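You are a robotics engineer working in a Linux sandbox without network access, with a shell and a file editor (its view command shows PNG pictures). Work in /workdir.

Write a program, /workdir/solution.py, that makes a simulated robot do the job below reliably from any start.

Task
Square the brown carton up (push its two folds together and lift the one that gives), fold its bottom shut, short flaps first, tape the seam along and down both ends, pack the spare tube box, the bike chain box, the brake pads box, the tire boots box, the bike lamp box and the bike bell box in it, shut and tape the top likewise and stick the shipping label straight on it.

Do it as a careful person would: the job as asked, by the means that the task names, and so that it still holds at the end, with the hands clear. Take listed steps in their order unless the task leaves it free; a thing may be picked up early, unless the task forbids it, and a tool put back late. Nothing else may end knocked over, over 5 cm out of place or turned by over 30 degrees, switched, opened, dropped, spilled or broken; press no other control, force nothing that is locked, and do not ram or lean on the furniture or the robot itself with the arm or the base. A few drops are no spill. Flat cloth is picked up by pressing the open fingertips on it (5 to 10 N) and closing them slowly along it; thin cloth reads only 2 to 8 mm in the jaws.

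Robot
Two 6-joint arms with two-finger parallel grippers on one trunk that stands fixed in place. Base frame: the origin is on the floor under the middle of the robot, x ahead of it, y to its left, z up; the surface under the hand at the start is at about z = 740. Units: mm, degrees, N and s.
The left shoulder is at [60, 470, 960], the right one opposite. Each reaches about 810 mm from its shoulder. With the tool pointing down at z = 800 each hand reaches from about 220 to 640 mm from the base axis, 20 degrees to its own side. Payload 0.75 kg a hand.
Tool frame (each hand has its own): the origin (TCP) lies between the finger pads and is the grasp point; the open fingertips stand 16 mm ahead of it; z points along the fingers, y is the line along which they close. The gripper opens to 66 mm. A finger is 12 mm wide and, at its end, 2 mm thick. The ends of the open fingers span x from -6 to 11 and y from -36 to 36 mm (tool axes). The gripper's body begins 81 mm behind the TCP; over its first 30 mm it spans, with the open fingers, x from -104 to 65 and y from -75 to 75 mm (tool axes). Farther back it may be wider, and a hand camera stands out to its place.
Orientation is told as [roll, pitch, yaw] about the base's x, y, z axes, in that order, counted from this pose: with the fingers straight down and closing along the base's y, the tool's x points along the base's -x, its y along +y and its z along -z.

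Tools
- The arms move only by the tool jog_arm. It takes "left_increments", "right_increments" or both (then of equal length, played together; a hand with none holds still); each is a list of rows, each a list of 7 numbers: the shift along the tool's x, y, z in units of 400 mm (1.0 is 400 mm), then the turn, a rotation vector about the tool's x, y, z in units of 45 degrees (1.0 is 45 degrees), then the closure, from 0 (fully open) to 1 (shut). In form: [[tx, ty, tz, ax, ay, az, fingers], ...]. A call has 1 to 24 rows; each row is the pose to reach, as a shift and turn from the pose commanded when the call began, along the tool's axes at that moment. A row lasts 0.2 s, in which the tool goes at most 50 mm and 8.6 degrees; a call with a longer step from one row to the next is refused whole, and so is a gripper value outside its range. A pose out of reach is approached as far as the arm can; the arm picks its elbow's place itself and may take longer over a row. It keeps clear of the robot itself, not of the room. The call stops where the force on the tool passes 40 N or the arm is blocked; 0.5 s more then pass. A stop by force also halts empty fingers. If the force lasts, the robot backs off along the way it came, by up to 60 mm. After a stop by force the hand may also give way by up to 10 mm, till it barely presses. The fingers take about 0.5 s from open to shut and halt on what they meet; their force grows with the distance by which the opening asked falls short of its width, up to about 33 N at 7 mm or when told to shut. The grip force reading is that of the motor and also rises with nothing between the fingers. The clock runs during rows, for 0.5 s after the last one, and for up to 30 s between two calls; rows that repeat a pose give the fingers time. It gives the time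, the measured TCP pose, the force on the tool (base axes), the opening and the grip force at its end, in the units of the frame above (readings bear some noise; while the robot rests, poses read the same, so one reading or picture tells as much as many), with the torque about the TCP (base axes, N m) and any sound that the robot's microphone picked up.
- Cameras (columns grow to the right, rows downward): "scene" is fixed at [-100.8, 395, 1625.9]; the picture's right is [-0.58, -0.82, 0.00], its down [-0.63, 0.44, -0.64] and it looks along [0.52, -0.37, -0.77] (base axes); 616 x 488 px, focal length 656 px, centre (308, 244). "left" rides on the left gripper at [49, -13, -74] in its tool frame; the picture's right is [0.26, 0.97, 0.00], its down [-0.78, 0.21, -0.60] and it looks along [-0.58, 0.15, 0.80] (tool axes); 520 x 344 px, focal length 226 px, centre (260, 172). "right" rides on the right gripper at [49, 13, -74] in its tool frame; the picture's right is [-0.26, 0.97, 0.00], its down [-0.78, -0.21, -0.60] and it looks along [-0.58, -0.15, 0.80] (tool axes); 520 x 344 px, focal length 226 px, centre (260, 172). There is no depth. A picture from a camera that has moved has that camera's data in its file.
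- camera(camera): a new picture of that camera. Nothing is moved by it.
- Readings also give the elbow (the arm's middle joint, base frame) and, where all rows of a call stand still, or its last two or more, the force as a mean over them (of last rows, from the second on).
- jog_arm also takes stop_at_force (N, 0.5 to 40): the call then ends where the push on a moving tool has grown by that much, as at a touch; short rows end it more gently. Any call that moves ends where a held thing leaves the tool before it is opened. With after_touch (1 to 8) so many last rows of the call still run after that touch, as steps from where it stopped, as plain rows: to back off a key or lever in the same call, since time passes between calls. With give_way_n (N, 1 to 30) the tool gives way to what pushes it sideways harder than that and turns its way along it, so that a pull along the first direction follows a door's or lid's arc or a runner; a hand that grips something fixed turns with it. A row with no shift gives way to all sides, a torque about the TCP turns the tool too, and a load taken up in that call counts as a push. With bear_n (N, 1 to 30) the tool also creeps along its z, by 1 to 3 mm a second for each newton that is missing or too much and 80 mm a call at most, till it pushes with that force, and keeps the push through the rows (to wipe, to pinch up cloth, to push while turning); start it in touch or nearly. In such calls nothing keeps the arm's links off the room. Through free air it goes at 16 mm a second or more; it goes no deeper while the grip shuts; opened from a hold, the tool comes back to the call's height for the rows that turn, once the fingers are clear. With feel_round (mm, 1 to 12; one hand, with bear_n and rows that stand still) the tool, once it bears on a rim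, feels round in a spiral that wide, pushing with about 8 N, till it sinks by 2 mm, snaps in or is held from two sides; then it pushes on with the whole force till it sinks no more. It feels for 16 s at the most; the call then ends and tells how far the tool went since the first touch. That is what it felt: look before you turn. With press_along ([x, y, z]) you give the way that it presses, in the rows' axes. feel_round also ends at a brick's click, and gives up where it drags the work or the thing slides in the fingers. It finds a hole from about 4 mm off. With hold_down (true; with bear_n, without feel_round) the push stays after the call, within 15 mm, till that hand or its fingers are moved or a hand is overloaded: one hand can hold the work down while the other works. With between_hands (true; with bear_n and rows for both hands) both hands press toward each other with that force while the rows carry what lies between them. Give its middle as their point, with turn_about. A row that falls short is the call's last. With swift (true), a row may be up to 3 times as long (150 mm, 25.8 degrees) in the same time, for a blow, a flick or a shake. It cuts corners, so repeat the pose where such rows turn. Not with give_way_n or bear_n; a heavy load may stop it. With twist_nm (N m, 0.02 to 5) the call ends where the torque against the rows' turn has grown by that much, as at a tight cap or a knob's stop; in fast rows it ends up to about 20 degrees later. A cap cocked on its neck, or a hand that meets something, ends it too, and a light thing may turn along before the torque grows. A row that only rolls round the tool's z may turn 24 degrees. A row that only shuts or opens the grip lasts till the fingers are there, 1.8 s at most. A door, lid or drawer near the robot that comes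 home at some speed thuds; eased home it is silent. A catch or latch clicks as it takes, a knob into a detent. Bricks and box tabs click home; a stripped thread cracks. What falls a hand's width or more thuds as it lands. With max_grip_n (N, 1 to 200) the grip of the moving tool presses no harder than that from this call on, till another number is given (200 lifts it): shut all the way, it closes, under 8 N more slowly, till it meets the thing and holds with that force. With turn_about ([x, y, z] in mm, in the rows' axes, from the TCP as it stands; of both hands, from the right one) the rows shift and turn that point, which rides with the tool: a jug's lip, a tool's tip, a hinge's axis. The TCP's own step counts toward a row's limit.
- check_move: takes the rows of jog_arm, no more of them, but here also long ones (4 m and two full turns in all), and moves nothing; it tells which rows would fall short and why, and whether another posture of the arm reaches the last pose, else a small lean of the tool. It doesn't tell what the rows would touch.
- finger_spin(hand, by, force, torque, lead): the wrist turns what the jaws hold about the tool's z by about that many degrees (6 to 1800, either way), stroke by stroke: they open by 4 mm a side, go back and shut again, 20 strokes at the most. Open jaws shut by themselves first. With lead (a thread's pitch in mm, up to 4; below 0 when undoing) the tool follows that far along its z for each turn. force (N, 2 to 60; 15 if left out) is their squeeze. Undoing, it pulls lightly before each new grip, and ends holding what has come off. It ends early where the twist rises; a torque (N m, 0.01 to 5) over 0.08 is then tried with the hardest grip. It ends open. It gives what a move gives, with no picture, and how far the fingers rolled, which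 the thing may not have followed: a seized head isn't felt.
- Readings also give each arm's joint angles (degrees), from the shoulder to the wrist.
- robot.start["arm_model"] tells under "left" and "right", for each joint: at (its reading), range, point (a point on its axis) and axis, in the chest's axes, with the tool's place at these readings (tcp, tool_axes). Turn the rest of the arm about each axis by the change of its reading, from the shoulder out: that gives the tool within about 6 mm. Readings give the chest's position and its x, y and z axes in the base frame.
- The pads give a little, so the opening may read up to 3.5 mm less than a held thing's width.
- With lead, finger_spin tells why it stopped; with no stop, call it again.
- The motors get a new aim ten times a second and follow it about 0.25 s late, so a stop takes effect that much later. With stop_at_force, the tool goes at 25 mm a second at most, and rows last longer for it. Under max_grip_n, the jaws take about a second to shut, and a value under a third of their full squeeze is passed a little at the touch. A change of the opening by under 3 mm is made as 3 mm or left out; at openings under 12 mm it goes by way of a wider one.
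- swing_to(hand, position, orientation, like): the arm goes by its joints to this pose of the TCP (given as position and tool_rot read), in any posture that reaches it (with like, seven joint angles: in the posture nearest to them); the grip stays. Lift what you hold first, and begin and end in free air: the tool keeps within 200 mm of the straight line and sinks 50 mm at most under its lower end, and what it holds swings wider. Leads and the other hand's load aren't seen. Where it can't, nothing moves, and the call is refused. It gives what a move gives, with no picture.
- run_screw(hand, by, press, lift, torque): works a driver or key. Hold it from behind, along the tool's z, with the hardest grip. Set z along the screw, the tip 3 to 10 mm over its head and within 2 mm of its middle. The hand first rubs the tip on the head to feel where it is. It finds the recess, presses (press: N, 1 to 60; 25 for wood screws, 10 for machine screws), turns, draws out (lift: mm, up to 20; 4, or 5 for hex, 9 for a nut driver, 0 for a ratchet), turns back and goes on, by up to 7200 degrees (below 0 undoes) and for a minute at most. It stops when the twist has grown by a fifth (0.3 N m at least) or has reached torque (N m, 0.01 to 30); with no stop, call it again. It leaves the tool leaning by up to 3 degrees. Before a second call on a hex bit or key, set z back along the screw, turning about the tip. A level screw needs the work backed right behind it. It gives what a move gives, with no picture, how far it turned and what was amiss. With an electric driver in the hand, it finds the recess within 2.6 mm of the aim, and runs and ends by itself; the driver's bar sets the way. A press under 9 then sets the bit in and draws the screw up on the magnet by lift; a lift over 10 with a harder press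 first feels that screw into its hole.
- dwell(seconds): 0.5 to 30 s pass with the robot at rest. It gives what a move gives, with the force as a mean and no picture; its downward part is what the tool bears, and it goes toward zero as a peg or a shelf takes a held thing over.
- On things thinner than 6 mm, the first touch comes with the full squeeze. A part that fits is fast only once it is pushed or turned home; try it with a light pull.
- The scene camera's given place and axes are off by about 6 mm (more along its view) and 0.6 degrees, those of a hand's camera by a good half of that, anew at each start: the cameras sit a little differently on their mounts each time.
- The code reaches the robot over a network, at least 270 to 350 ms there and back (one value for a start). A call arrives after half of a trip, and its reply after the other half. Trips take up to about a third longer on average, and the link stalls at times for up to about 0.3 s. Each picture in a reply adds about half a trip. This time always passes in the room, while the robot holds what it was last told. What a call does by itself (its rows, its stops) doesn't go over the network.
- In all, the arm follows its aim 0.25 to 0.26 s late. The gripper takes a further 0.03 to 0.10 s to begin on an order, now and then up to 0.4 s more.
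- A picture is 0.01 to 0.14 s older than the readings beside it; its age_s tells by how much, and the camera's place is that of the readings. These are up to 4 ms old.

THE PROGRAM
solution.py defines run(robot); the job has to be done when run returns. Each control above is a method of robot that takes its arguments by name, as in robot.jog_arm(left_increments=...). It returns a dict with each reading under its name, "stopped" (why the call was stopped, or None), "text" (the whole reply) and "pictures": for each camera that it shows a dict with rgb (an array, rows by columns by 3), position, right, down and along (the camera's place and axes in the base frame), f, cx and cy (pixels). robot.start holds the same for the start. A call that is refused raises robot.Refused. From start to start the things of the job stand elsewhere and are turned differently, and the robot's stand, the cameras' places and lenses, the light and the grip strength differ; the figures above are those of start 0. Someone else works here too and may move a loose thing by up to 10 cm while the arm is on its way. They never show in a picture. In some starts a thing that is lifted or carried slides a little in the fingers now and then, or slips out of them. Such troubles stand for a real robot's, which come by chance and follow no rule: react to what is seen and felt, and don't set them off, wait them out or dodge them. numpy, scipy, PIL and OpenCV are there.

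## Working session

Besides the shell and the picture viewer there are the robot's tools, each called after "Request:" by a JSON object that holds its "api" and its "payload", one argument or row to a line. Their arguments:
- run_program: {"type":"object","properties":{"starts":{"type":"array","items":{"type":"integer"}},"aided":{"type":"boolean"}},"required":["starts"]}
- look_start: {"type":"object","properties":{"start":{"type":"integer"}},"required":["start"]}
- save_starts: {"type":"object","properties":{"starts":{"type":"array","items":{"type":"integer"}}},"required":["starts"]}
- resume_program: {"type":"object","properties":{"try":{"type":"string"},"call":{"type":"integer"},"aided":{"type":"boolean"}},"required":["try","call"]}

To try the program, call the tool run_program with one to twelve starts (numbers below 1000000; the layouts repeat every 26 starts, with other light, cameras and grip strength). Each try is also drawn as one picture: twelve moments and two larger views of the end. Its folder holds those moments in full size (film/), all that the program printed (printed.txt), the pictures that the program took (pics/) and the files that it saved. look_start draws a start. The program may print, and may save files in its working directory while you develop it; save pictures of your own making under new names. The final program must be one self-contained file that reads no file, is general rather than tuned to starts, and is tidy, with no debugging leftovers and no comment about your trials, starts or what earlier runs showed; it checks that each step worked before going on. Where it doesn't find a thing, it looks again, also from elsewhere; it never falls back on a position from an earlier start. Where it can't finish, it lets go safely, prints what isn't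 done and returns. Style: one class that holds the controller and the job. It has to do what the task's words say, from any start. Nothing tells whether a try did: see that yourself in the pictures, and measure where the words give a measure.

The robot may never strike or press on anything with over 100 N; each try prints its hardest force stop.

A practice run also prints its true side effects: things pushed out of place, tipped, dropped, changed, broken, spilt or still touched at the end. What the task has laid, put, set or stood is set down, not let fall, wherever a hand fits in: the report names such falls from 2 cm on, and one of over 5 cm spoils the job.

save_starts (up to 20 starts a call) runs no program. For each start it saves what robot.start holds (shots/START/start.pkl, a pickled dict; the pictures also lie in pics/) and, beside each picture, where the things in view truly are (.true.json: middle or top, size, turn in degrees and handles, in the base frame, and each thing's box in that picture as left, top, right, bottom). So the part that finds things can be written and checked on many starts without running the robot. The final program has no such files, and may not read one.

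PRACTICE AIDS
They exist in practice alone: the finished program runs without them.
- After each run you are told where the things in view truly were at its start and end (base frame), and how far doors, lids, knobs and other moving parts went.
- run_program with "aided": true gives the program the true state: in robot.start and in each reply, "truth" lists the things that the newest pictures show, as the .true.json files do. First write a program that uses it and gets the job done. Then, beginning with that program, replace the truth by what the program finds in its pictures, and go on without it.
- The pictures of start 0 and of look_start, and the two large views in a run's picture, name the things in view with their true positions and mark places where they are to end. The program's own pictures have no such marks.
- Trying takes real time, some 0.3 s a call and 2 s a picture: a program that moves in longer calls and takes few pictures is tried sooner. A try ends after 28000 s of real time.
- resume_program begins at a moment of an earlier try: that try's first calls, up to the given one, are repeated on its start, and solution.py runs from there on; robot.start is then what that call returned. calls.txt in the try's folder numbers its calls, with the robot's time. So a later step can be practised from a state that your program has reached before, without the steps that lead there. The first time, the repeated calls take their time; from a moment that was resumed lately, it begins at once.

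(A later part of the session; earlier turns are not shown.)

```bash
cd /workdir && awk '/== open/{p=1} p' runs/078_start6/log.txt | grep -vE '^#[0-9]+ (bend|set_grip)' | cut -c1-200 | head -170
```

```text
== open
   fit carton_stays<approach stays 0.57 [ 1.5 -3.6 74. ]
  plans carry<slide_for {'left': ((0, 1), 20), 'right': ((30, 1), 19)}
#442 squeeze l[396 109 802]e[-1 1 -2]F[-7 5 3] r[406 -131 806]e[1 0 2]F[-7 -6 3]
#443 squeeze l[398 110 802]e[1 1 -2]F[-7 11 4] r[407 -130 805]e[2 0 1]F[-9 -9 4]
#444 squeeze l[448 100 804]e[0 1 0]F[-8 9 2] r[326 -107 802]e[-1 2 -2]F[5 0 -2]
#445 squeeze l[456 91 804]e[-1 0 0]F[-11 10 3] r[308 -97 803]e[-2 0 -1]F[3 1 -2]
#446 squeeze l[457 90 806]e[0 -1 2]F[-13 7 2] r[307 -98 803]e[-3 -1 -1]F[3 2 -7]
#447 squeeze l[476 115 804]e[1 1 0]F[-15 7 2] r[291 -121 804]e[-1 0 0]F[4 5 -7]
   fit locate<match_carton 0 0.72 [-1.6 -0.7 -0.8]
   fit match_card<match_carton card 0.72 [ 0.3  0.3 -0.4  1.2  2.3  1.3  1.5  1.8]
  carton [382.2  -3.8 844. ] from expected [-1.4 -0.4] -1.2
  true kbf=90 ktf=0 kw=91 fbf=90 ftf=0 lbf=95 ltf=0 lw=88 rbf=94 rtf=0 rw=88 off [-0.6 -0.7  0.4 -1.2] 1.0 | seen skew 1.2 [2.3 1.3 1.5 1.8]
   fit carton_stays<approach stays 0.61 [ 0.1 -0.9 65. ]
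  plans carry<slide_for {'left': ((-45, -1), 19), 'right': ((-60, -1), 20)}
#469 squeeze l[314 48 803]e[-1 0 -1]F[-5 5 3] r[449 -55 800]e[0 0 -4]F[10 5 -8]
#470 squeeze l[315 49 803]e[-1 1 -1]F[-6 6 2] r[449 -55 801]e[0 0 -3]F[13 0 -3]
#471 squeeze l[322 65 804]e[-1 0 0]F[-8 7 4] r[431 -66 801]e[0 0 -3]F[10 0 -2]
#472 squeeze l[325 68 803]e[-1 0 -1]F[-8 8 4] r[426 -68 802]e[0 0 -2]F[10 0 -2]
#473 squeeze l[325 68 803]e[0 0 -1]F[-3 3 3] r[427 -68 802]e[1 0 -2]F[6 3 -8]
#474 squeeze l[309 92 805]e[0 -1 1]F[6 -4 -6] r[445 -93 806]e[1 -1 2]F[-5 -1 2]
   fit locate<match_carton 0 0.70 [0.  0.2 1. ]
   fit match_card<match_carton card 0.81 [-0.1  0.1 -0.3  1.5 -2.2 -0.1 -0.5 -0.6]
  carton [376.    0.2 844. ] from expected [-0.   0.2] 0.7
  true ktf=0 kw=91 fbf=90 ftf=0 lbf=95 ltf=0 lw=88 rtf=0 rw=88 off [-0.6 -1.1  0.1 -1.3] 0.8 | seen skew 1.5 [0.1 1.2 1.  1.2]
  at 375,0,-54 = 1
   fit carton_stays<approach stays 0.53 [-0.8 -0.7 67. ]
  plans splay<open_up {'left': ((45, 1), 15), 'right': ((30, 1), 19)}
#496 splay l[322 61 900]e[0 1 1]F[2 -1 4]g39.8 r[426 -61 899]e[-1 1 1]F[1 0 4]g39.8
#497 splay l[322 61 900]e[-1 1 0]F[0 -1 4]g2.5 r[427 -62 897]e[0 0 -1]F[-3 -3 3]g2.4
#498 splay l[315 67 899]e[0 -2 0]F[10 -9 -2]g2.5 r[432 -71 897]e[-1 1 0]F[8 9 -1]g2.5
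#499 splay l[308 77 897]e[-1 -2 1]F[10 -8 -2]g2.7 r[436 -76 896]e[-3 4 2]F[-2 2 3]g2.8
#500 splay l[302 85 892]e[-2 -2 2]F[8 -6 0]g2.7 r[442 -84 891]e[-3 3 2]F[0 2 4]g2.8
#501 splay l[297 92 886]e[-1 -2 3]F[6 -3 1]g2.7 r[448 -93 884]e[-2 2 2]F[2 1 5]g2.8
#502 splay l[293 98 877]e[-1 -2 2]F[0 1 7]g2.7 r[453 -100 876]e[-1 0 2]F[-7 -3 3]g2.7
#503 splay l[291 103 866]e[-1 -1 2]F[3 -2 5]g2.7 r[458 -105 866]e[1 0 2]F[-8 -3 4]g2.7
#504 splay l[289 105 855]e[-1 -1 2]F[2 -1 5]g2.5 r[460 -108 856]e[2 -1 2]F[-5 -2 5]g2.7
#506 splay l[296 96 882]e[-1 0 0]F[0 -1 0]g2.5 r[452 -97 880]e[1 -1 -1]F[9 4 -1]g2.4
#507 splay l[296 96 882]e[-1 0 0]F[-1 1 -5]g39.5 r[450 -97 878]e[0 0 -2]F[4 4 -6]g39.3
#508 splay l[277 122 912]e[-1 0 0]F[6 -4 -4]g39.5 r[471 -123 909]e[0 0 -2]F[3 0 -5]g39.3
   fit locate<match_carton 0 0.71 [-1.2  0.1  1.7]
   fit match_card<match_carton card 0.70 [ 0.4  0.8 -0.6  1.1  0.  -0.4  1.5  4.6]
  carton [375.1   1.1 844. ] from expected [-0.8  0.9] 1.1
  true kbf=90 ktf=-45 kw=91 ftf=-44 ltf=0 lw=88 rtf=0 rw=88 off [-1.  -0.8 -0.3 -1.3] 0.7 | seen skew 1.1 [  0.2   0.8 -44.5 -41.4]
SAVED open call 520 t 1483 real 1900
== chain
   fit locate<see_box 0 0.69 [2.4 1.1 0.3]
  true bike chain box off [ 1.8 -2.1] -0.0 z 752.0 tilt 0
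#524 hover l[536 239 784]e[0 0 0]F[-8 3 3]
   fit locate<see_box 0 0.52 [0.6 0.1 0.6]
   fit locate<see_box 1 0.53 [-14.2  -5.8   3.9]
  true bike chain box off [ 2.3 -2.2] -0.7 z 752.0 tilt 0
#526 move_box l[538 237 751]e[1 -2 2]F[2 -1 4]
#527 move_box l[538 238 751]e[1 -1 2]F[-1 1 4]g51.5
#528 move_box l[534 239 835]e[-2 0 -4]F[0 0 -9]g51.4
   fit carton_stays<confirm_carton stays 0.55 [-1.2 -0.2 60. ]
#532 set_down l[443 17 794]e[-3 -2 0]F[0 -1 0]g51.5
#533 set_down l[442 19 770]e[-3 0 1]F[-6 6 5]g51.4
#534 set_down l[443 18 768]e[-3 -1 -1]F[-4 6 3]g60.3
#535 set_down l[442 22 793]e[-3 2 -6]F[0 -1 -6]g60.3
#536 move_box l[445 19 825]e[-1 0 -3]F[0 1 -6]g60.3
   fit share_of<move_box shows 0.33 [13433]
#538 move_box l[446 19 948]e[0 0 -1]F[0 -2 -6]g60.3
  in bike chain box [-0.2  3.4 -1. ] -2 0 [747.0, 771.0]
SAVED chain call 538 t 1529 real 1958
== pads
   fit locate<see_box 0 0.66 [ 1.3 -0.7  1.1]
  true brake pads box off [-2.6 -0.8] -0.6 z 751.0 tilt 0
#544 hover l[396 340 783]e[-1 0 -1]F[2 0 4]
   fit locate<see_box 0 0.00 [0. 0. 0.]
   fit locate<see_box 1 0.64 [  5.5  -3.4 -18.9]
  true brake pads box off [-4. -2.] 0.7 z 751.0 tilt 0
#546 hover l[420 339 830]e[0 0 0]F[0 0 -5]
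   fit locate<see_box 0 0.54 [-3.8 -0.8 -0.5]
   fit locate<see_box 1 0.55 [-0.7 -3.5  1.2]
  true brake pads box off [-0.1 -2.1] 1.3 z 751.0 tilt 0
#550 hover l[464 303 784]e[-3 -1 0]F[-5 2 3]
   fit locate<see_box 0 0.34 [ 1.2 -0.9  0.7]
   fit locate<see_box 1 0.34 [ 0.  -6.1  1.7]
  true brake pads box off [-1. -1.] 0.5 z 751.0 tilt 0
#552 move_box l[467 304 749]e[0 0 0]F[-2 0 5]
#553 move_box l[465 305 747]e[-1 1 -2]F[-4 1 2]g44.0
#554 move_box l[467 306 838]e[0 1 -1]F[0 0 -7]g44.0
   fit carton_stays<confirm_carton stays 0.64 [-1.5 -0.2 47. ]
#558 set_down l[336 -58 795]e[-1 -2 3]F[1 -1 3]g44.0
#559 set_down l[335 -59 775]e[-2 -2 7]F[-4 7 10]g44.0
#560 set_down l[335 -58 767]e[-2 -1 0]F[-1 2 4]g52.9
#561 set_down l[334 -54 791]e[-3 2 -6]F[0 0 -6]g52.9
#562 move_box l[336 -56 825]e[-1 1 -2]F[1 -1 -6]g52.9
   fit share_of<move_box shows 0.43 [13201]
#564 move_box l[337 -57 945]e[-1 0 -3]F[1 -2 -6]g52.9
  in bike chain box [-0.2  3.4 -1. ] -2 0 [747.0, 771.0]
  in brake pads box [  2.5 -14.1  -1. ] -1 0 [747.0, 769.0]
SAVED pads call 564 t 1595 real 2046
== tube
   fit locate<see_box 0 0.62 [-4.1  0.2  1.3]
  true spare tube box off [ 1.8 -0.9] -0.6 z 760.0 tilt 0
#569 hover l[567 351 796]e[0 -1 1]F[-9 2 1]
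   fit locate<see_box 0 0.48 [-1.1 -0.1  0.6]
   fit locate<see_box 1 0.48 [-15.3  -6.5  -0.1]
  true spare tube box off [ 2.9 -0.9] -1.3 z 760.0 tilt 0
#571 move_box l[568 352 761]e[1 0 1]F[2 -1 3]
#572 move_box l[567 353 759]e[0 1 -1]F[1 -2 3]g49.0
#573 move_box l[565 353 847]e[-1 1 -3]F[1 0 -8]g49.0
   fit carton_stays<confirm_carton stays 0.56 [-1.3 -0.4 58. ]
#577 set_down l[379 -11 794]e[-3 -3 3]F[1 -1 3]g49.0
#578 set_down l[380 -10 769]e[-2 -2 2]F[-2 4 5]g49.0
#579 set_down l[379 -9 765]e[-3 -1 -1]F[-4 4 3]g58.0
#580 set_down l[382 -11 797]e[-1 -2 0]F[6 -8 -6]g58.0
#581 move_box l[380 -8 824]e[-2 0 -3]F[0 -1 -6]g58.0
   fit share_of<move_box shows 0.43 [16026]
#583 move_box l[381 -9 947]e[-1 -1 -3]F[1 -2 -6]g58.0
  in spare tube box [ 3.5 -3.2 -1. ] -1 0 [744.0, 784.0]
  in bike chain box [-0.2  3.4 -1. ] -2 0 [747.0, 771.0]
  in brake pads box [  2.5 -14.1  -1. ] -1 0 [747.0, 769.0]
SAVED tube call 583 t 1642 real 2114
== bell
   fit locate<see_box 0 0.43 [ 2.5 -0.6 -0.4]
   fit locate<see_box 1 0.44 [-8.2 -3.5  9.8]
  true bike bell box off [-0.1 -0.4] 0.4 z 759.0 tilt 0
#589 hover l[277 252 794]e[0 1 1]F[1 -3 5]
   fit locate<see_box 0 0.32 [ 0.5  0.5 -1.2]
   fit locate<see_box 1 0.31 [ 4.6 -0.7 -6.9]
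  true bike bell box off [-0.5  0.1] 1.6 z 759.0 tilt 0
#591 move_box l[276 253 758]e[-1 2 0]F[2 -2 4]
#592 move_box l[275 254 756]e[-2 2 -2]F[2 -3 3]g50.7
#593 move_box l[277 254 848]e[0 3 0]F[0 0 -6]g50.7
   fit carton_stays<confirm_carton stays 0.56 [-1.2 -0.6 58. ]
#598 set_down l[400 -37 833]e[-3 -1 4]F[2 -2 4]g50.7
#599 set_down l[401 -37 809]e[-2 -2 4]F[1 -2 4]g50.7
#600 set_down l[401 -37 806]e[-2 -1 2]F[-2 2 1]g59.6
#601 set_down l[401 -36 832]e[-2 -1 -3]F[2 -2 -5]g59.6
#602 move_box l[401 -36 863]e[-2 0 -2]F[0 -1 -5]g59.6
   fit share_of<move_box shows 0.68 [12943]
#604 move_box l[403 -36 945]e[0 -1 -3]F[0 1 -5]g59.6
  in spare tube box [ 3.5 -3.2 -1. ] -1 0 [744.0, 784.0]
  in bike chain box [-0.2  3.4 -1. ] -2 0 [747.0, 771.0]
  in brake pads box [  2.5 -14.1  -1. ] -1 0 [747.0, 769.0]
  in bike bell box [-1.1 -3.6 -1. ] -1 0 [784.0, 822.0]
SAVED bell call 604 t 1694 real 2184
== lamp
   fit locate<see_box 0 0.63 [-1.3  0.8 -0.8]
  true bike lamp box off [-0.4 -0.7] 0.4 z 757.0 tilt 0
#610 hover l[288 382 787]e[-2 2 -3]F[2 -1 4]
   fit locate<see_box 0 0.41 [-0.3  0.3  0.3]
   fit locate<see_box 1 0.41 [ 0.8  0.5 -2.9]
  true bike lamp box off [-0.1 -0.4] 0.2 z 757.0 tilt 0
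#612 move_box l[288 383 752]e[-1 3 -3]F[2 -1 4]
#613 move_box l[288 383 752]e[-2 3 -3]F[2 -1 4]g43.8
#614 move_box l[290 380 846]e[1 1 1]F[0 0 -7]g43.8
   fit carton_stays<confirm_carton stays 0.56 [-1.  -0.9 58. ]
#619 set_down l[361 15 829]e[-2 -2 3]F[0 -1 3]g43.8
#620 set_down l[361 14 803]e[-3 -2 2]F[1 0 3]g43.8
#621 set_down l[360 15 799]e[-4 -1 -2]F[2 -3 3]g52.8
#622 set_down l[361 16 829]e[-2 -1 -3]F[1 -2 -6]g52.8
#623 move_box l[361 16 861]e[-2 0 -1]F[0 -1 -6]g52.8
   fit share_of<move_box shows 0.34 [10405]
#625 move_box l[362 16 943]e[-1 0 -2]F[1 -2 -5]g52.8
  in spare tube box [ 3.5 -3.2 -1. ] -1 0 [744.0, 784.0]
  in bike chain box [-0.2  3.4 -1. ] -2 0 [747.0, 771.0]
  in brake pads box [  2.5 -14.1  -1. ] -1 0 [747.0, 769.0]
  in bike lamp box [-1.1 -4.5 -1.5] -1 0 [784.0, 819.0]
  in bike bell box [-1.1 -3.6 -1. ] -1 0 [784.0, 822.0]
SAVED lamp call 625 t 1747 real 2259
== boots
   fit locate<see_box 0 0.65 [2.7 1.5 0.5]
  true tire boots box off [ 2.1 -1.2] -0.3 z 751.0 tilt 0
#633 hover l[379 228 786]e[0 -1 2]F[-7 6 7]
   fit locate<see_box 0 0.41 [-2.7  0.2  0.3]
   fit locate<see_box 1 0.40 [-3.  -2.4  3.5]
```

```bash
cd /workdir && awk '/== boots/{p=1} p' runs/078_start6/log.txt | cut -c1-200 | head -130
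```

```text
== boots
#626 set_grip l[362 16 945]e[-2 0 -1]F[0 0 -5]
#627 bend l[382 -39 1054]e[-1 -1 0]F[7 -9 -3]
#630 bend l[362 227 919]e[0 0 1]F[5 -7 -4]
#631 bend l[358 228 827]e[-1 -1 -1]F[-6 5 2]
   fit locate<see_box 0 0.65 [2.7 1.5 0.5]
  true tire boots box off [ 2.1 -1.2] -0.3 z 751.0 tilt 0
#633 hover l[379 228 786]e[0 -1 2]F[-7 6 7]
   fit locate<see_box 0 0.41 [-2.7  0.2  0.3]
   fit locate<see_box 1 0.40 [-3.  -2.4  3.5]
  true tire boots box off [-0.6 -1.1] -0.6 z 751.0 tilt 0
#635 move_box l[382 228 750]e[2 0 1]F[-4 3 7]
#636 move_box l[382 228 749]e[2 0 0]F[-3 3 4]g38.8
#637 move_box l[380 231 839]e[1 3 0]F[0 0 -6]g38.6
#638 bend l[433 229 902]e[-1 0 0]F[0 -1 -6]g38.6
#639 bend l[464 228 840]e[0 -2 1]F[-7 5 2]g38.6
   fit carton_stays<confirm_carton stays 0.29 [ 15.5 -12.7 109. ]
   fit locate<match_carton 0 0.60 [ 16.1 -21.2  -4.7]
   fit match_card<match_carton card 0.63 [-0.4  0.2 -0.9  1.   0.6 -0.7  1.  -7.4]
#644 bend l[433 231 901]e[0 1 0]F[9 -6 -2]g38.6
#645 bend l[360 229 827]e[0 0 -1]F[0 -1 2]g38.6
#646 set_down l[379 229 774]e[0 0 0]F[-4 5 4]g38.6
#647 set_down l[380 228 749]e[1 -1 0]F[-5 4 6]g38.6
#648 set_down l[381 227 749]e[1 -1 0]F[-2 1 4]g47.7
#649 set_down l[381 227 781]e[1 -1 2]F[2 -1 -6]g47.7
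TROUBLE 649 the carton has been moved ['stow', 'bring_nearer', 'move_box', 'confirm_carton']
  see 650 trouble ktf=-54 kw=91 fbf=90 ftf=-44 lbf=89 ltf=0 lw=88 rbf=89 rtf=0 rw=88 off [-1.2 -1.3 -0.1 -1.2] 0.9
#651 retreat l[381 227 781]e[1 -1 2]F[3 -1 -7]g47.7 r[302 -376 1091]e[-1 -1 1]F[3 -1 2]
#652 bend l[357 228 875]e[-1 2 1]F[4 -8 -4]g47.7
#653 bend l[425 197 987]e[1 -2 2]F[2 -3 -2]g47.7
#656 bend l[304 374 1091]e[0 -1 2]F[2 -2 -4]g47.7
#657 set_grip l[304 375 1092]e[0 0 2]F[2 0 -2]
   fit locate<match_carton 0 0.65 [ 0.3 -0.3  1.1]
   fit match_card<match_carton card 0.70 [-0.3  0.1 -1.4  1.8 -0.1  2.7 -1.8 -2.1]
  carton [390.8 -19.9 844. ] from expected [-0.  -0.1] -0.3
  true ktf=-54 kw=91 fbf=90 ftf=-44 lbf=89 ltf=0 lw=88 rbf=89 rtf=0 rw=88 off [-1.2 -1.2  0.2 -1.2] 0.9 | seen skew 1.8 [  0.6   2.7 -45.2 -51. ]
#661 bend l[450 222 1149]e[1 0 -4]F[-5 5 -3]
#664 bend l[382 201 929]e[-1 1 -2]F[-5 5 -1]
#665 bend l[355 229 829]e[-4 2 -1]F[0 0 2]
   fit locate<see_box 0 0.62 [ 2.4 -0.5 -1.1]
  true tire boots box off [-0.2 -1.4] 0.5 z 751.0 tilt 0
#667 hover l[378 230 783]e[-2 1 -1]F[-6 4 3]
   fit locate<see_box 0 0.40 [-0.3  0.1  0.4]
   fit locate<see_box 1 0.39 [-0.5 -1.5  2.5]
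  true tire boots box off [-0.5 -1.3] 0.1 z 751.0 tilt 0
#669 move_box l[379 229 748]e[-1 1 -1]F[-2 2 4]
#670 move_box l[379 228 748]e[0 0 -1]F[-4 4 4]g38.6
#671 move_box l[380 230 839]e[0 2 0]F[0 1 -7]g38.6
#672 bend l[404 206 944]e[0 1 1]F[2 -1 -4]g38.6
#673 bend l[472 73 1043]e[-1 1 0]F[-5 6 1]g38.6
#676 bend l[379 0 940]e[1 -1 1]F[-8 12 -3]g38.6
   fit carton_stays<confirm_carton stays 0.47 [ 1.9 -0.2 58. ]
#678 set_down l[379 -2 859]e[0 -3 3]F[0 -1 3]g38.6
#679 set_down l[378 -1 834]e[0 -2 4]F[1 -1 4]g38.6
#680 set_down l[378 0 831]e[-1 -1 0]F[1 -2 3]g47.7
#681 set_down l[376 2 858]e[-2 1 -2]F[1 0 -6]g47.7
#682 move_box l[377 1 889]e[-1 0 -2]F[1 -1 -6]g47.7
   fit share_of<move_box shows 0.21 [9902]
#684 move_box l[379 1 937]e[1 0 -3]F[1 -1 -6]g47.7
  in spare tube box [ 3.7 -3.7 -1. ] 0 0 [744.0, 784.0]
  in bike chain box [-1.2  3.8 -1. ] -1 0 [747.0, 771.0]
  in brake pads box [  4.  -13.9  -1. ] 0 0 [747.0, 769.0]
  in tire boots box [ 3.5 -2.2 -1. ] -1 0 [819.0, 841.0]
  in bike lamp box [-2.1 -5.3 -1.5] 0 0 [784.0, 819.0]
  in bike bell box [-1.1 -3.3 -1. ] 0 0 [784.0, 822.0]
SAVED boots call 684 t 1887 real 2456
== shut2
#685 bend l[375 294 1088]e[0 -1 2]F[7 -3 3]g47.7
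#686 bend l[303 375 1091]e[-1 0 1]F[5 -2 3]g47.7
#687 set_grip l[303 376 1091]e[-1 0 1]F[5 1 4]
   fit locate<match_carton 0 0.65 [0.1 0.  1.3]
   fit match_card<match_carton card 0.71 [-0.1  0.1 -1.3  1.7 -0.  -0.3  0.4  0.1]
  carton [390.8 -19.8 844. ] from expected [-0.   0.1] -0.0
  true ktf=-54 kw=91 ftf=-44 ltf=0 lw=88 rtf=0 rw=88 off [-1.4 -1.4  0.3 -1.4] 1.0 | seen skew 1.7 [  0.6   2.4 -44.6 -50.9]
TROUBLE 690 the hands find no grip to slide the carton ['shut', 'fold', 'slide_for', 'carry']
  see 691 trouble ktf=-54 kw=91 ftf=-44 ltf=0 lw=88 rtf=0 rw=88 off [-1.4 -1.4  0.3 -1.4] 1.0
#692 retreat l[303 376 1091]e[-1 0 1]F[5 1 4] r[302 -376 1090]e[-2 -1 1]F[2 -1 2]
   fit locate<match_carton 0 0.65 [ 0.1 -0.   1.2]
   fit match_card<match_carton card 0.69 [-0.1 -0.  -1.   1.6  0.1 -0.2 -1.3  0.1]
  carton [390.9 -19.8 844. ] from expected [ 0.1 -0. ] 0.1
  true ktf=-54 ftf=-44 rtf=0 rw=88 off [-1.5 -0.7  0.4 -1.3] 1.0 | seen skew 1.6 [  0.7   2.2 -45.9 -50.8]
   fit locate<match_carton 0 0.65 [ 0.2 -0.4  1.1]
   fit match_card<match_carton card 0.69 [-0.   0.4 -1.1  1.6  0.  -0.1  0.1  0.2]
  carton [391.  -19.8 844. ] from expected [0.1 0. ] -0.0
  true ktf=-54 ftf=-44 rtf=0 rw=88 off [-1.7 -0.7  0.5 -1.3] 1.0 | seen skew 1.6 [  0.7   2.1 -45.8 -50.6]
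TROUBLE 698 the hands find no grip to slide the carton ['shut', 'fold', 'slide_for', 'carry']
  see 699 trouble ktf=-54 ftf=-44 rtf=0 rw=88 off [-1.7 -0.7  0.5 -1.3] 1.0
#700 retreat l[303 376 1091]e[-1 0 1]F[4 1 4] r[302 -376 1090]e[-2 -1 1]F[2 0 2]
   fit locate<match_carton 0 0.65 [ 0.  -0.3  1.3]
   fit match_card<match_carton card 0.70 [-0.3  0.5 -1.3  1.7 -0.   0.3  0.9 -0.9]
  carton [390.8 -19.6 844. ] from expected [-0.2  0.2] -0.0
  true ktf=-54 ftf=-44 rtf=0 rw=88 off [-1.5 -0.9  0.5 -1.3] 1.0 | seen skew 1.7 [  0.6   2.4 -44.9 -51.5]
   fit locate<match_carton 0 0.64 [ 0.2 -0.3  1.1]
   fit match_card<match_carton card 0.69 [-0.2  0.3 -1.1  1.7  0.1  0.   0.5 -0. ]
  carton [390.8 -19.6 844. ] from expected [0.  0.1] -0.0
  true ktf=-54 ftf=-44 rtf=0 rw=88 off [-1.5 -0.9  0.5 -1.3] 1.0 | seen skew 1.7 [  0.7   2.4 -44.4 -51.5]
TROUBLE 706 the hands find no grip to slide the carton ['shut', 'fold', 'slide_for', 'carry']
  see 707 trouble ktf=-54 ftf=-44 rtf=0 rw=88 off [-1.5 -0.9  0.5 -1.3] 1.0
#708 retreat l[303 376 1091]e[-1 0 1]F[4 0 4] r[302 -376 1090]e[-2 -1 1]F[2 0 2]
   fit locate<match_carton 0 0.66 [ 0.2 -0.3  1.3]
   fit match_card<match_carton card 0.70 [-0.2  0.1 -1.3  1.7 -0.1 -0.  -0.   0.5]
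  carton [390.8 -19.7 844. ] from expected [ 0.  -0.1] -0.0
  true ktf=-54 ftf=-44 rtf=0 rw=88 off [-1.5 -0.8  0.5 -1.3] 1.0 | seen skew 1.7 [  0.6   2.4 -44.4 -51. ]
   fit locate<match_carton 0 0.65 [ 0.1 -0.2  1.2]
   fit match_card<match_carton card 0.69 [-0.2  0.2 -1.2  1.6  0.1 -0.   0.   0.4]
  carton [390.8 -19.7 844. ] from expected [-0.  0.] -0.0
  true ktf=-54 ftf=-44 rtf=0 rw=88 off [-1.5 -0.8  0.5 -1.3] 1.0 | seen skew 1.6 [  0.7   2.4 -44.4 -50.7]
TROUBLE 714 the hands find no grip to slide the carton ['shut', 'fold', 'slide_for', 'carry']
  see 715 trouble ktf=-54 ftf=-44 rtf=0 rw=88 off [-1.5 -0.8  0.5 -1.3] 1.0
#716 retreat l[303 376 1091]e[-1 0 1]F[4 1 4] r[302 -376 1090]e[-2 -1 1]F[2 -2 2]
   fit locate<match_carton 0 0.66 [ 0.1 -0.1  1.2]
   fit match_card<match_carton card 0.70 [-0.3  0.1 -1.1  1.6 -0.1  0.1 -0.1 -0.4]
  carton [390.6 -19.7 844. ] from expected [-0.1 -0. ] 0.1
  true ktf=-54 ftf=-44 rtf=0 rw=88 off [-1.3 -0.8  0.4 -1.3] 1.0 | seen skew 1.6 [  0.6   2.5 -44.4 -51.1]
   fit locate<match_carton 0 0.65 [ 0.3 -0.2  1.1]
   fit match_card<match_carton card 0.69 [-0.1  0.2 -1.1  1.6  0.1 -0.   0.2  0.4]
  carton [390.8 -19.8 844. ] from expected [ 0.2 -0. ] -0.0
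  true ktf=-54 ftf=-44 rtf=0 rw=88 off [-1.5 -0.7  0.4 -1.3] 1.0 | seen skew 1.6 [  0.7   2.5 -44.3 -50.8]
TROUBLE 722 the hands find no grip to slide the carton ['shut', 'fold', 'slide_for', 'carry']
  see 723 trouble ktf=-54 ftf=-44 rtf=0 rw=88 off [-1.5 -0.7  0.4 -1.3] 1.0
FAILED 723 shut2
#724 retreat l[303 376 1091]e[-1 0 1]F[5 1 5] r[302 -376 1090]e[-2 -1 1]F[3 -1 2]
```

```bash
cd /workdir && cat src/p1_ctl.py
```

```text
class Packer:
    """The controller of both arms, their eyes, and the job."""

    def __init__(self, robot):
        self.robot = robot
        self.reading = robot.start
        self.sounds = []
        self.arms = {h: SimpleNamespace(offset=np.zeros(6), q=self.joints(h), sent=self.read_pose(h), play=np.zeros(6),
                                        grip=0.0, push=np.zeros(3), contact=TIP, load=None, cargo=None, adrift=False)
                     for h in HANDS}
        self.things = {'table': [block(np.eye(4), [500, 0, TABLE - 50], [2000, 2000, 100])],
                       'platform': [block(np.eye(4), [0, 0, 735], [350, 1200, 204])]}
        self.mounts, self.casts = {camera: np.zeros(6) for camera in (*HANDS, 'scene')}, {}
        self.boxes, self.packed = {}, {}
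        self.flat = self.carton = self.doubt = self.label = self.pinch = None
        self.gun = self.gun_home = self.held = self.rack = self.edge = self.station = None
        self.opened, self.skew, self.depth, self.flaps = 0, 0, WALL + FLAP, np.zeros(4)

    # ---------------------------------------------------------------------------------------------- controller

    def call(self, name, **arguments):
        reply = getattr(self.robot, name)(**arguments)
        if 'left_position' in reply:
            self.reading = reply
        if reply.get('heard'):
            self.sounds.append(str(reply['heard']))
        return reply

    def heard(self, sound):
        return ' '.join(self.sounds).count(sound)

    def wait(self, seconds):
        self.call('dwell', seconds=seconds)

    def joints(self, hand):
        return np.delete(self.reading[hand + '_joint angles'], 2)

    def read_pose(self, hand):
        R = Rotation.from_euler('xyz', self.reading[hand + '_tool_rot'], degrees=True).as_matrix()
        return pose(self.reading[hand + '_position'], R @ DOWN)

    def gap(self, hand):
        return self.reading[hand + '_finger_gap']

    def where(self, hand):
        """Where the tool truly is."""
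        q = self.joints(hand)
        return forward(hand, q + self.arms[hand].offset) @ inv(forward(hand, q)) @ self.read_pose(hand)

    def aim(self, hand):
        """Where the tool is meant to be."""
        return forward(hand, self.arms[hand].q)

    def lag(self, hand):
        return (self.aim(hand) - self.where(hand))[:3, 3]

    def order(self, hand, q, play, push):
        """The joint angles to ask for, so that the soft arm comes to q and pushes with that force."""
        arm = self.arms[hand]
        forces = [(push, arm.contact)] + ([(9.81 * arm.load[0] * Z, arm.load[1])] if arm.load else [])
        return q - arm.offset - SAG * own_weight(hand, q) + PLAY * play + YIELD * torques(hand, q, forces)

    def go(self, paths=None, speed=30, rate=6, push=None, grip=None, rows=1, hold=0, **options):
        """Moves the hands together along their paths, at most speed mm and rate degrees a row.

        push gives the force that a hand is to reach on the way, grip its closure. A stop raises an error.
        """
        paths = {h: list(p) if isinstance(p, list) else [p] for h, p in (paths or {}).items()}
        push, grip = push or {}, grip or {}
        for hand in (*push, *grip):
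            paths.setdefault(hand, [self.aim(hand)])
        legs = max(map(len, paths.values()))
        paths = {h: [self.aim(h)] + p + p[-1:] * (legs - len(p)) for h, p in paths.items()}
        poses = {h: [] for h in paths}
        for i in range(legs):
            ends = [p[i:i + 2] for p in paths.values()]
            n = max(rows, *(stretch(A, B, speed, rate) for A, B in ends))
            for hand, (A, B) in zip(paths, ends):
                poses[hand] += between(A, B, n)
        self.follow({h: trace(h, p, self.arms[h].q) for h, p in poses.items()}, push, grip, hold, options)

    def set_grip(self, closure, *hands):
        """Opens or shuts empty fingers."""
        grip = {hand: closure for hand in hands or HANDS if self.arms[hand].grip != closure}
        if grip:
            self.go(grip=grip, hold=3)

    def bend(self, hand, q, speed=25):
        """Goes straight in the joints to q, easing in and out, at about speed mm a row."""
        start = self.arms[hand].q
        shares = (1 - np.cos(np.linspace(0, np.pi, math.ceil(sweep(q - start) / speed) + 3)[1:])) / 2
        self.follow({hand: start + np.outer(shares, q - start)}, {}, {}, 0, {})

    def follow(self, angles, push, grip, hold, options):
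        """Takes the arms through these joint angles, in rows that are short enough."""
        steps = {h: self.steps(h, a, push.get(h), hold) for h, a in angles.items()}
        for i in reversed(range(max(map(len, steps.values())))):
            ends = {h: (s[i - 1][0] if i else self.arms[h].sent, s[i][0]) for h, s in steps.items()}
            n = max(stretch(A, B, 45, 8) for A, B in ends.values())
            for hand, some in steps.items():
                some[i:i + 1] = [(T, *some[i][1:]) for T in between(*ends[hand], n)]
        for hand, closure in grip.items():
            self.arms[hand].grip = closure
        while any(steps.values()):
            self.send({h: s[:24] for h, s in steps.items()}, options)
            steps = {h: s[24:] for h, s in steps.items()}

    def steps(self, hand, angles, push, hold):
        """For each row: the pose to ask for, the posture that is meant, the joints' play and the push."""
        arm = self.arms[hand]
        if angles is None or spare_range(angles - arm.offset) < 0.5:
            raise RuntimeError(f'the {hand} arm cannot follow its path')
        change = 0 if push is None else push - arm.push
        steps, last, play = [], arm.q, arm.play
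        for i, q in enumerate(angles):
            last, play = q, np.clip(play + (q - last) / 0.25, -1, 1)
            force = arm.push + change * (i + 1) / len(angles)
            steps.append((forward(hand, self.order(hand, q, play, force)), q, play, force))
        return steps + steps[-1:] * hold

    def send(self, steps, options):
        """Plays the rows of one call."""
        increments = {}
        for hand, some in steps.items():
            arm = self.arms[hand]
            moves = [inv(arm.sent) @ step[0] for step in some]
            increments[hand + '_increments'] = [
                [*map(float, M[:3, 3] / 400), *map(float, rotvec(M[:3, :3]) / 45), float(arm.grip)] for M in moves]
        reply = self.call('jog_arm', **increments, **options)
        for hand, some in steps.items():
            arm = self.arms[hand]
            arm.sent, arm.q, arm.play, arm.push = some[-1]
        if reply['stopped'] or any('out of reach' in key for key in reply):
            short = max(norm(self.where(hand)[:3, 3] - self.aim(hand)[:3, 3]) for hand in steps)
            for hand in steps:
                self.halted(hand)
            if reply['stopped'] or short > 20:
                raise RuntimeError(f"a move was cut short ({reply['stopped'] or 'out of reach'})")

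    def halted(self, hand):
        """After a stop, the arm's command is only guessed from its posture, until a swing sets it anew."""
        arm = self.arms[hand]
        arm.q, arm.play, arm.push, arm.adrift = self.joints(hand) + arm.offset, np.zeros(6), np.zeros(3), True
        arm.sent = forward(hand, self.order(hand, arm.q, arm.play, arm.push))

    def swing(self, hand, q):
        """Goes straight in the joints to q in short swings; unlike rows, these can pass a straight wrist."""
        arm = self.arms[hand]
        arm.play, arm.push = np.clip(arm.play + (q - arm.q) / 0.25, -1, 1), np.zeros(3)
        for goal in np.linspace(arm.q, q, int(sweep(q - arm.q) / 90) + 2)[1:]:
            asked = self.order(hand, goal, arm.play, arm.push)
            T = forward(hand, asked)
            angles = Rotation.from_matrix(T[:3, :3] @ DOWN).as_euler('xyz', degrees=True)
            try:
                reply = self.call('swing_to', hand=hand, position=T[:3, 3].tolist(), orientation=angles.tolist(),
                                  like=np.insert(asked, 2, 0).tolist())
            except self.robot.Refused:
                self.bend(hand, goal, 8)
                continue
            arm.sent, arm.q, arm.adrift = T, goal, False
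            if reply['stopped']:
                self.halted(hand)
                raise RuntimeError(f"a swing was cut short ({reply['stopped']})")

    # ------------------------------------------------------------------------------------------------ planning

    def world(self, *without):
        return [b for name, blocks in self.things.items() if name not in without for b in blocks]

    def other_arm(self, hand):
        other = HANDS[hand == 'left']
        held = gun_blocks(self.aim(other) @ self.held) if other == 'right' and self.held is not None else []
        return arm_blocks(other, self.arms[other].q) + held

    def room(self, hand, q, blocks, gap=0, bare=0):
        """How far the hand, its cargo and the forearm keep from the blocks."""
        T, points, _ = chain(hand, q)
        shape, cargo = hand_shape(hand, gap, bare), self.arms[hand].cargo
        if cargo is not None:
            shape = np.vstack([shape, cargo])
        near = [b for b in blocks if distance(place(T, [[0, 0, -80]]), [b]) < 300]
        return min(distance(place(T, shape), near), distance(np.linspace(points[2], points[3], 8), blocks) - 32)

    def plan(self, hand, ways, blocks, gap=0, bare=25, enough=20, least=0):
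        """Of the ways ({key: path}) the one with most ease and room: its key, path, first posture and score."""
        arm, options = self.arms[hand], []
        for key, path in ways.items():
            poses = dense(path)
            for q in inverse(hand, path[0]):
                angles = trace(hand, poses, q)
                spare = least if angles is None else ease(angles - arm.offset)
                if spare > least:
                    options.append((min(spare, enough) + spare / 50 - np.abs(angles[0] - arm.q).sum() / 300, key, angles))
        best = None
        for bound, key, angles in sorted(options, key=lambda option: -option[0]):
            if best and bound < best.score:
                break
            score = bound
            for q in angles[::-1]:
                score = min(score, 1.5 * self.room(hand, q, blocks, gap, bare) + bound / 50)
                if score < (best.score if best else least - 3):
                    break
            else:
                best = SimpleNamespace(key=key, path=ways[key], q=angles[0], score=score)
        if not best:
            raise RuntimeError(f'the {hand} arm finds no free way')
        return best

    def route(self, hand, start, goal):
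        """Postures between which the arm can swing straight from start to goal, well clear of all things."""
        blocks, gap = self.world() + self.other_arm(hand), 10 * round(self.gap(hand) / 10)
        ends = [(p, self.room(hand, p, blocks, gap)) for p in (start, goal)]
        chance = np.random.default_rng(0)

        @functools.lru_cache(None)
        def free(a, b, wanted):
            return all(self.room(hand, p, blocks, gap) > min(wanted, *(room - 3 + sweep(p - q) / 12 for q, room in ends))
                       for p in np.linspace(a, b, math.ceil(sweep(np.subtract(b, a)) / 35) + 2))

        def exits(q, wanted):
            back = -forward(hand, q)[:3, 2]
            firsts = [[q]] + [[q, nudged(hand, q, by)] for by in (90 * Z, 70 * back, 50 * (back + Z))]
            changes = [[-out, -by, -by / 4, 0, 0, 0] for by, out in ((12, 0), (25, 0), (25, 20), (40, 0), (50, 30))]
            changes += list(chance.normal([-5, -25, -5, 0, 0, 0], [20, 15, 15, 30, 30, 30], (6, 6)))
            ways = firsts + [way + [way[-1] + change] for way in firsts for change in changes]
            ways = [[tuple(np.clip(p, RANGE[:, 0] + 8, RANGE[:, 1] - 8)) if i else tuple(p) for i, p in enumerate(way)]
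                    for way in ways]
            return [way for way in ways if all(free(a, b, wanted) for a, b in zip(way, way[1:]))]

        for wanted in (25, 12, 12, 6, 6):
            if free(tuple(start), tuple(goal), wanted):
                return [goal]
            routes = [out + back[::-1] for out, back in itertools.product(exits(start, wanted), exits(goal, wanted))]
            for stops in sorted(routes, key=lambda r: sum(map(sweep, np.diff(r, axis=0))) + 60 * len(r))[:600]:
                if all(free(a, b, wanted) for a, b in zip(stops, stops[1:])):
                    return np.array(stops[1:])
        raise RuntimeError(f'the {hand} arm finds no way through the air')

    def travel(self, hand, q):
        """Brings the arm through free air to the posture q."""
        arm = self.arms[hand]
        if sweep(q - arm.q) < 1:
            return
        for stop in self.route(hand, arm.q, q):
            line = np.linspace(arm.q, stop, 60)
            for straight, part in itertools.groupby(line, lambda p: abs(p[4] - arm.offset[4]) < 10):
                (self.swing if straight else self.bend)(hand, list(part)[-1])
        if arm.adrift:
            self.swing(hand, q)

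    def park(self, *hands):
        """Takes the hands aside, where they watch the middle of the table, and opens them if they are empty."""
        for hand in hands or HANDS:
            self.travel(hand, WATCH)
            if self.arms[hand].cargo is None:
                self.set_grip(0, hand)

    def face(self, hand, point, sights, far):
        """A shot of a point along one of the lines of sight, past the hand's open fingers."""
        gaze, ways = axes([-0.33, 0.09 * SIDE[hand], 0.94], X), {}
        for (i, sight), roll in itertools.product(enumerate(sights), range(0, 360, 20)):
            R = axes(sight, X + 0.01 * Y) @ rz(roll) @ gaze.T
            ways[i, roll] = [pose(point - far * unit(sight) - R @ [49, -13 * SIDE[hand], -74], R)]
        plan = self.plan(hand, ways, self.world() + self.other_arm(hand), 66, 0, enough=30, least=8)
        self.set_grip(0, hand)
        self.travel(hand, plan.q)
        return self.shoot(hand)

    def both(self, plans):
        """Brings both hands to the start of their plans; where one is in the other's way, it goes first."""
        for order in (HANDS, HANDS[::-1]):
            first, second = order
            if self.room(first, plans[first].q, self.other_arm(first)) > 30:
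                break
        else:
            self.park(second)
        self.travel(first, plans[first].q)
        self.travel(second, plans[second].q)
```

```bash
cd /workdir && ls runs/078_start6/ | grep shot_06 | tr '\n' ' '; cat sh.py | head -30; sed -n 620,645p runs/078_start6/calls.txt | cut -c1-250; python3 sh.py 078_start6 624l 632l 634l 640r 641s 650s 2>&1 | head
```

```text
shot_0603_left.pkl shot_0609_left.pkl shot_0611_left.pkl shot_0618_scene.pkl shot_0624_left.pkl shot_0632_left.pkl shot_0634_left.pkl shot_0640_scene.pkl shot_0641_right.pkl shot_0642_scene.pkl shot_0650_scene.pkl shot_0658_left.pkl shot_0659_right.pkl shot_0660_scene.pkl shot_0666_left.pkl shot_0668_left.pkl shot_0677_scene.pkl shot_0683_left.pkl shot_0688_left.pkl shot_0689_right.pkl shot_0690_scene.pkl shot_0691_scene.pkl shot_0693_left.pkl shot_0694_right.pkl shot_0695_scene.pkl shot_0696_left.pkl shot_0697_right.pkl shot_0698_scene.pkl shot_0699_scene.pkl # sh.py run n1 n2 ... : montage of those shots (nearest at or after n, optional camera letter)
from rep import *
ims=[]; run=sys.argv[1]; W=int(os.environ.get('W',400))
for a in sys.argv[2:]:
    if 'start' in a: run=a; continue
    cam={'l':'left','r':'right','s':'scene'}.get(a[-1],''); n=int(a.rstrip('lrs'))
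    f=[f for f in sorted(glob.glob(f'/workdir/runs/{run}/shot_*{cam}.pkl')) if int(f.split('shot_')[1][:4])>=n][0]
    im=pickle.load(open(f,'rb'))['pic']['rgb'][:,:,::-1].copy()
    if f.endswith('scene.pkl') and os.environ.get('CROP','1')=='1': im=im[60:400,60:570].copy()
    cv2.putText(im,f.split('shot_')[1][:6],(5,22),0,.7,(255,255,0),2); ims.append(im)
mont(ims,int(os.environ.get('C',3)),W)
620 1740.0 s jog_arm
621 1741.9 s jog_arm
622 1743.7 s jog_arm
623 1745.0 s jog_arm
624 1745.4 s camera
625 1747.4 s jog_arm
626 1757.4 s jog_arm
627 1765.1 s jog_arm
628 1766.5 s swing_to
629 1767.8 s swing_to
630 1770.9 s jog_arm
631 1773.3 s jog_arm
632 1773.7 s camera
633 1775.4 s jog_arm
634 1775.8 s camera
635 1778.2 s jog_arm
636 1782.2 s jog_arm
637 1784.8 s jog_arm
638 1789.1 s jog_arm
639 1791.4 s jog_arm
640 1791.7 s camera
641 1792.3 s camera
642 1792.8 s camera
643 1796.1 s dwell
644 1800.5 s jog_arm
645 1802.9 s jog_arm
```

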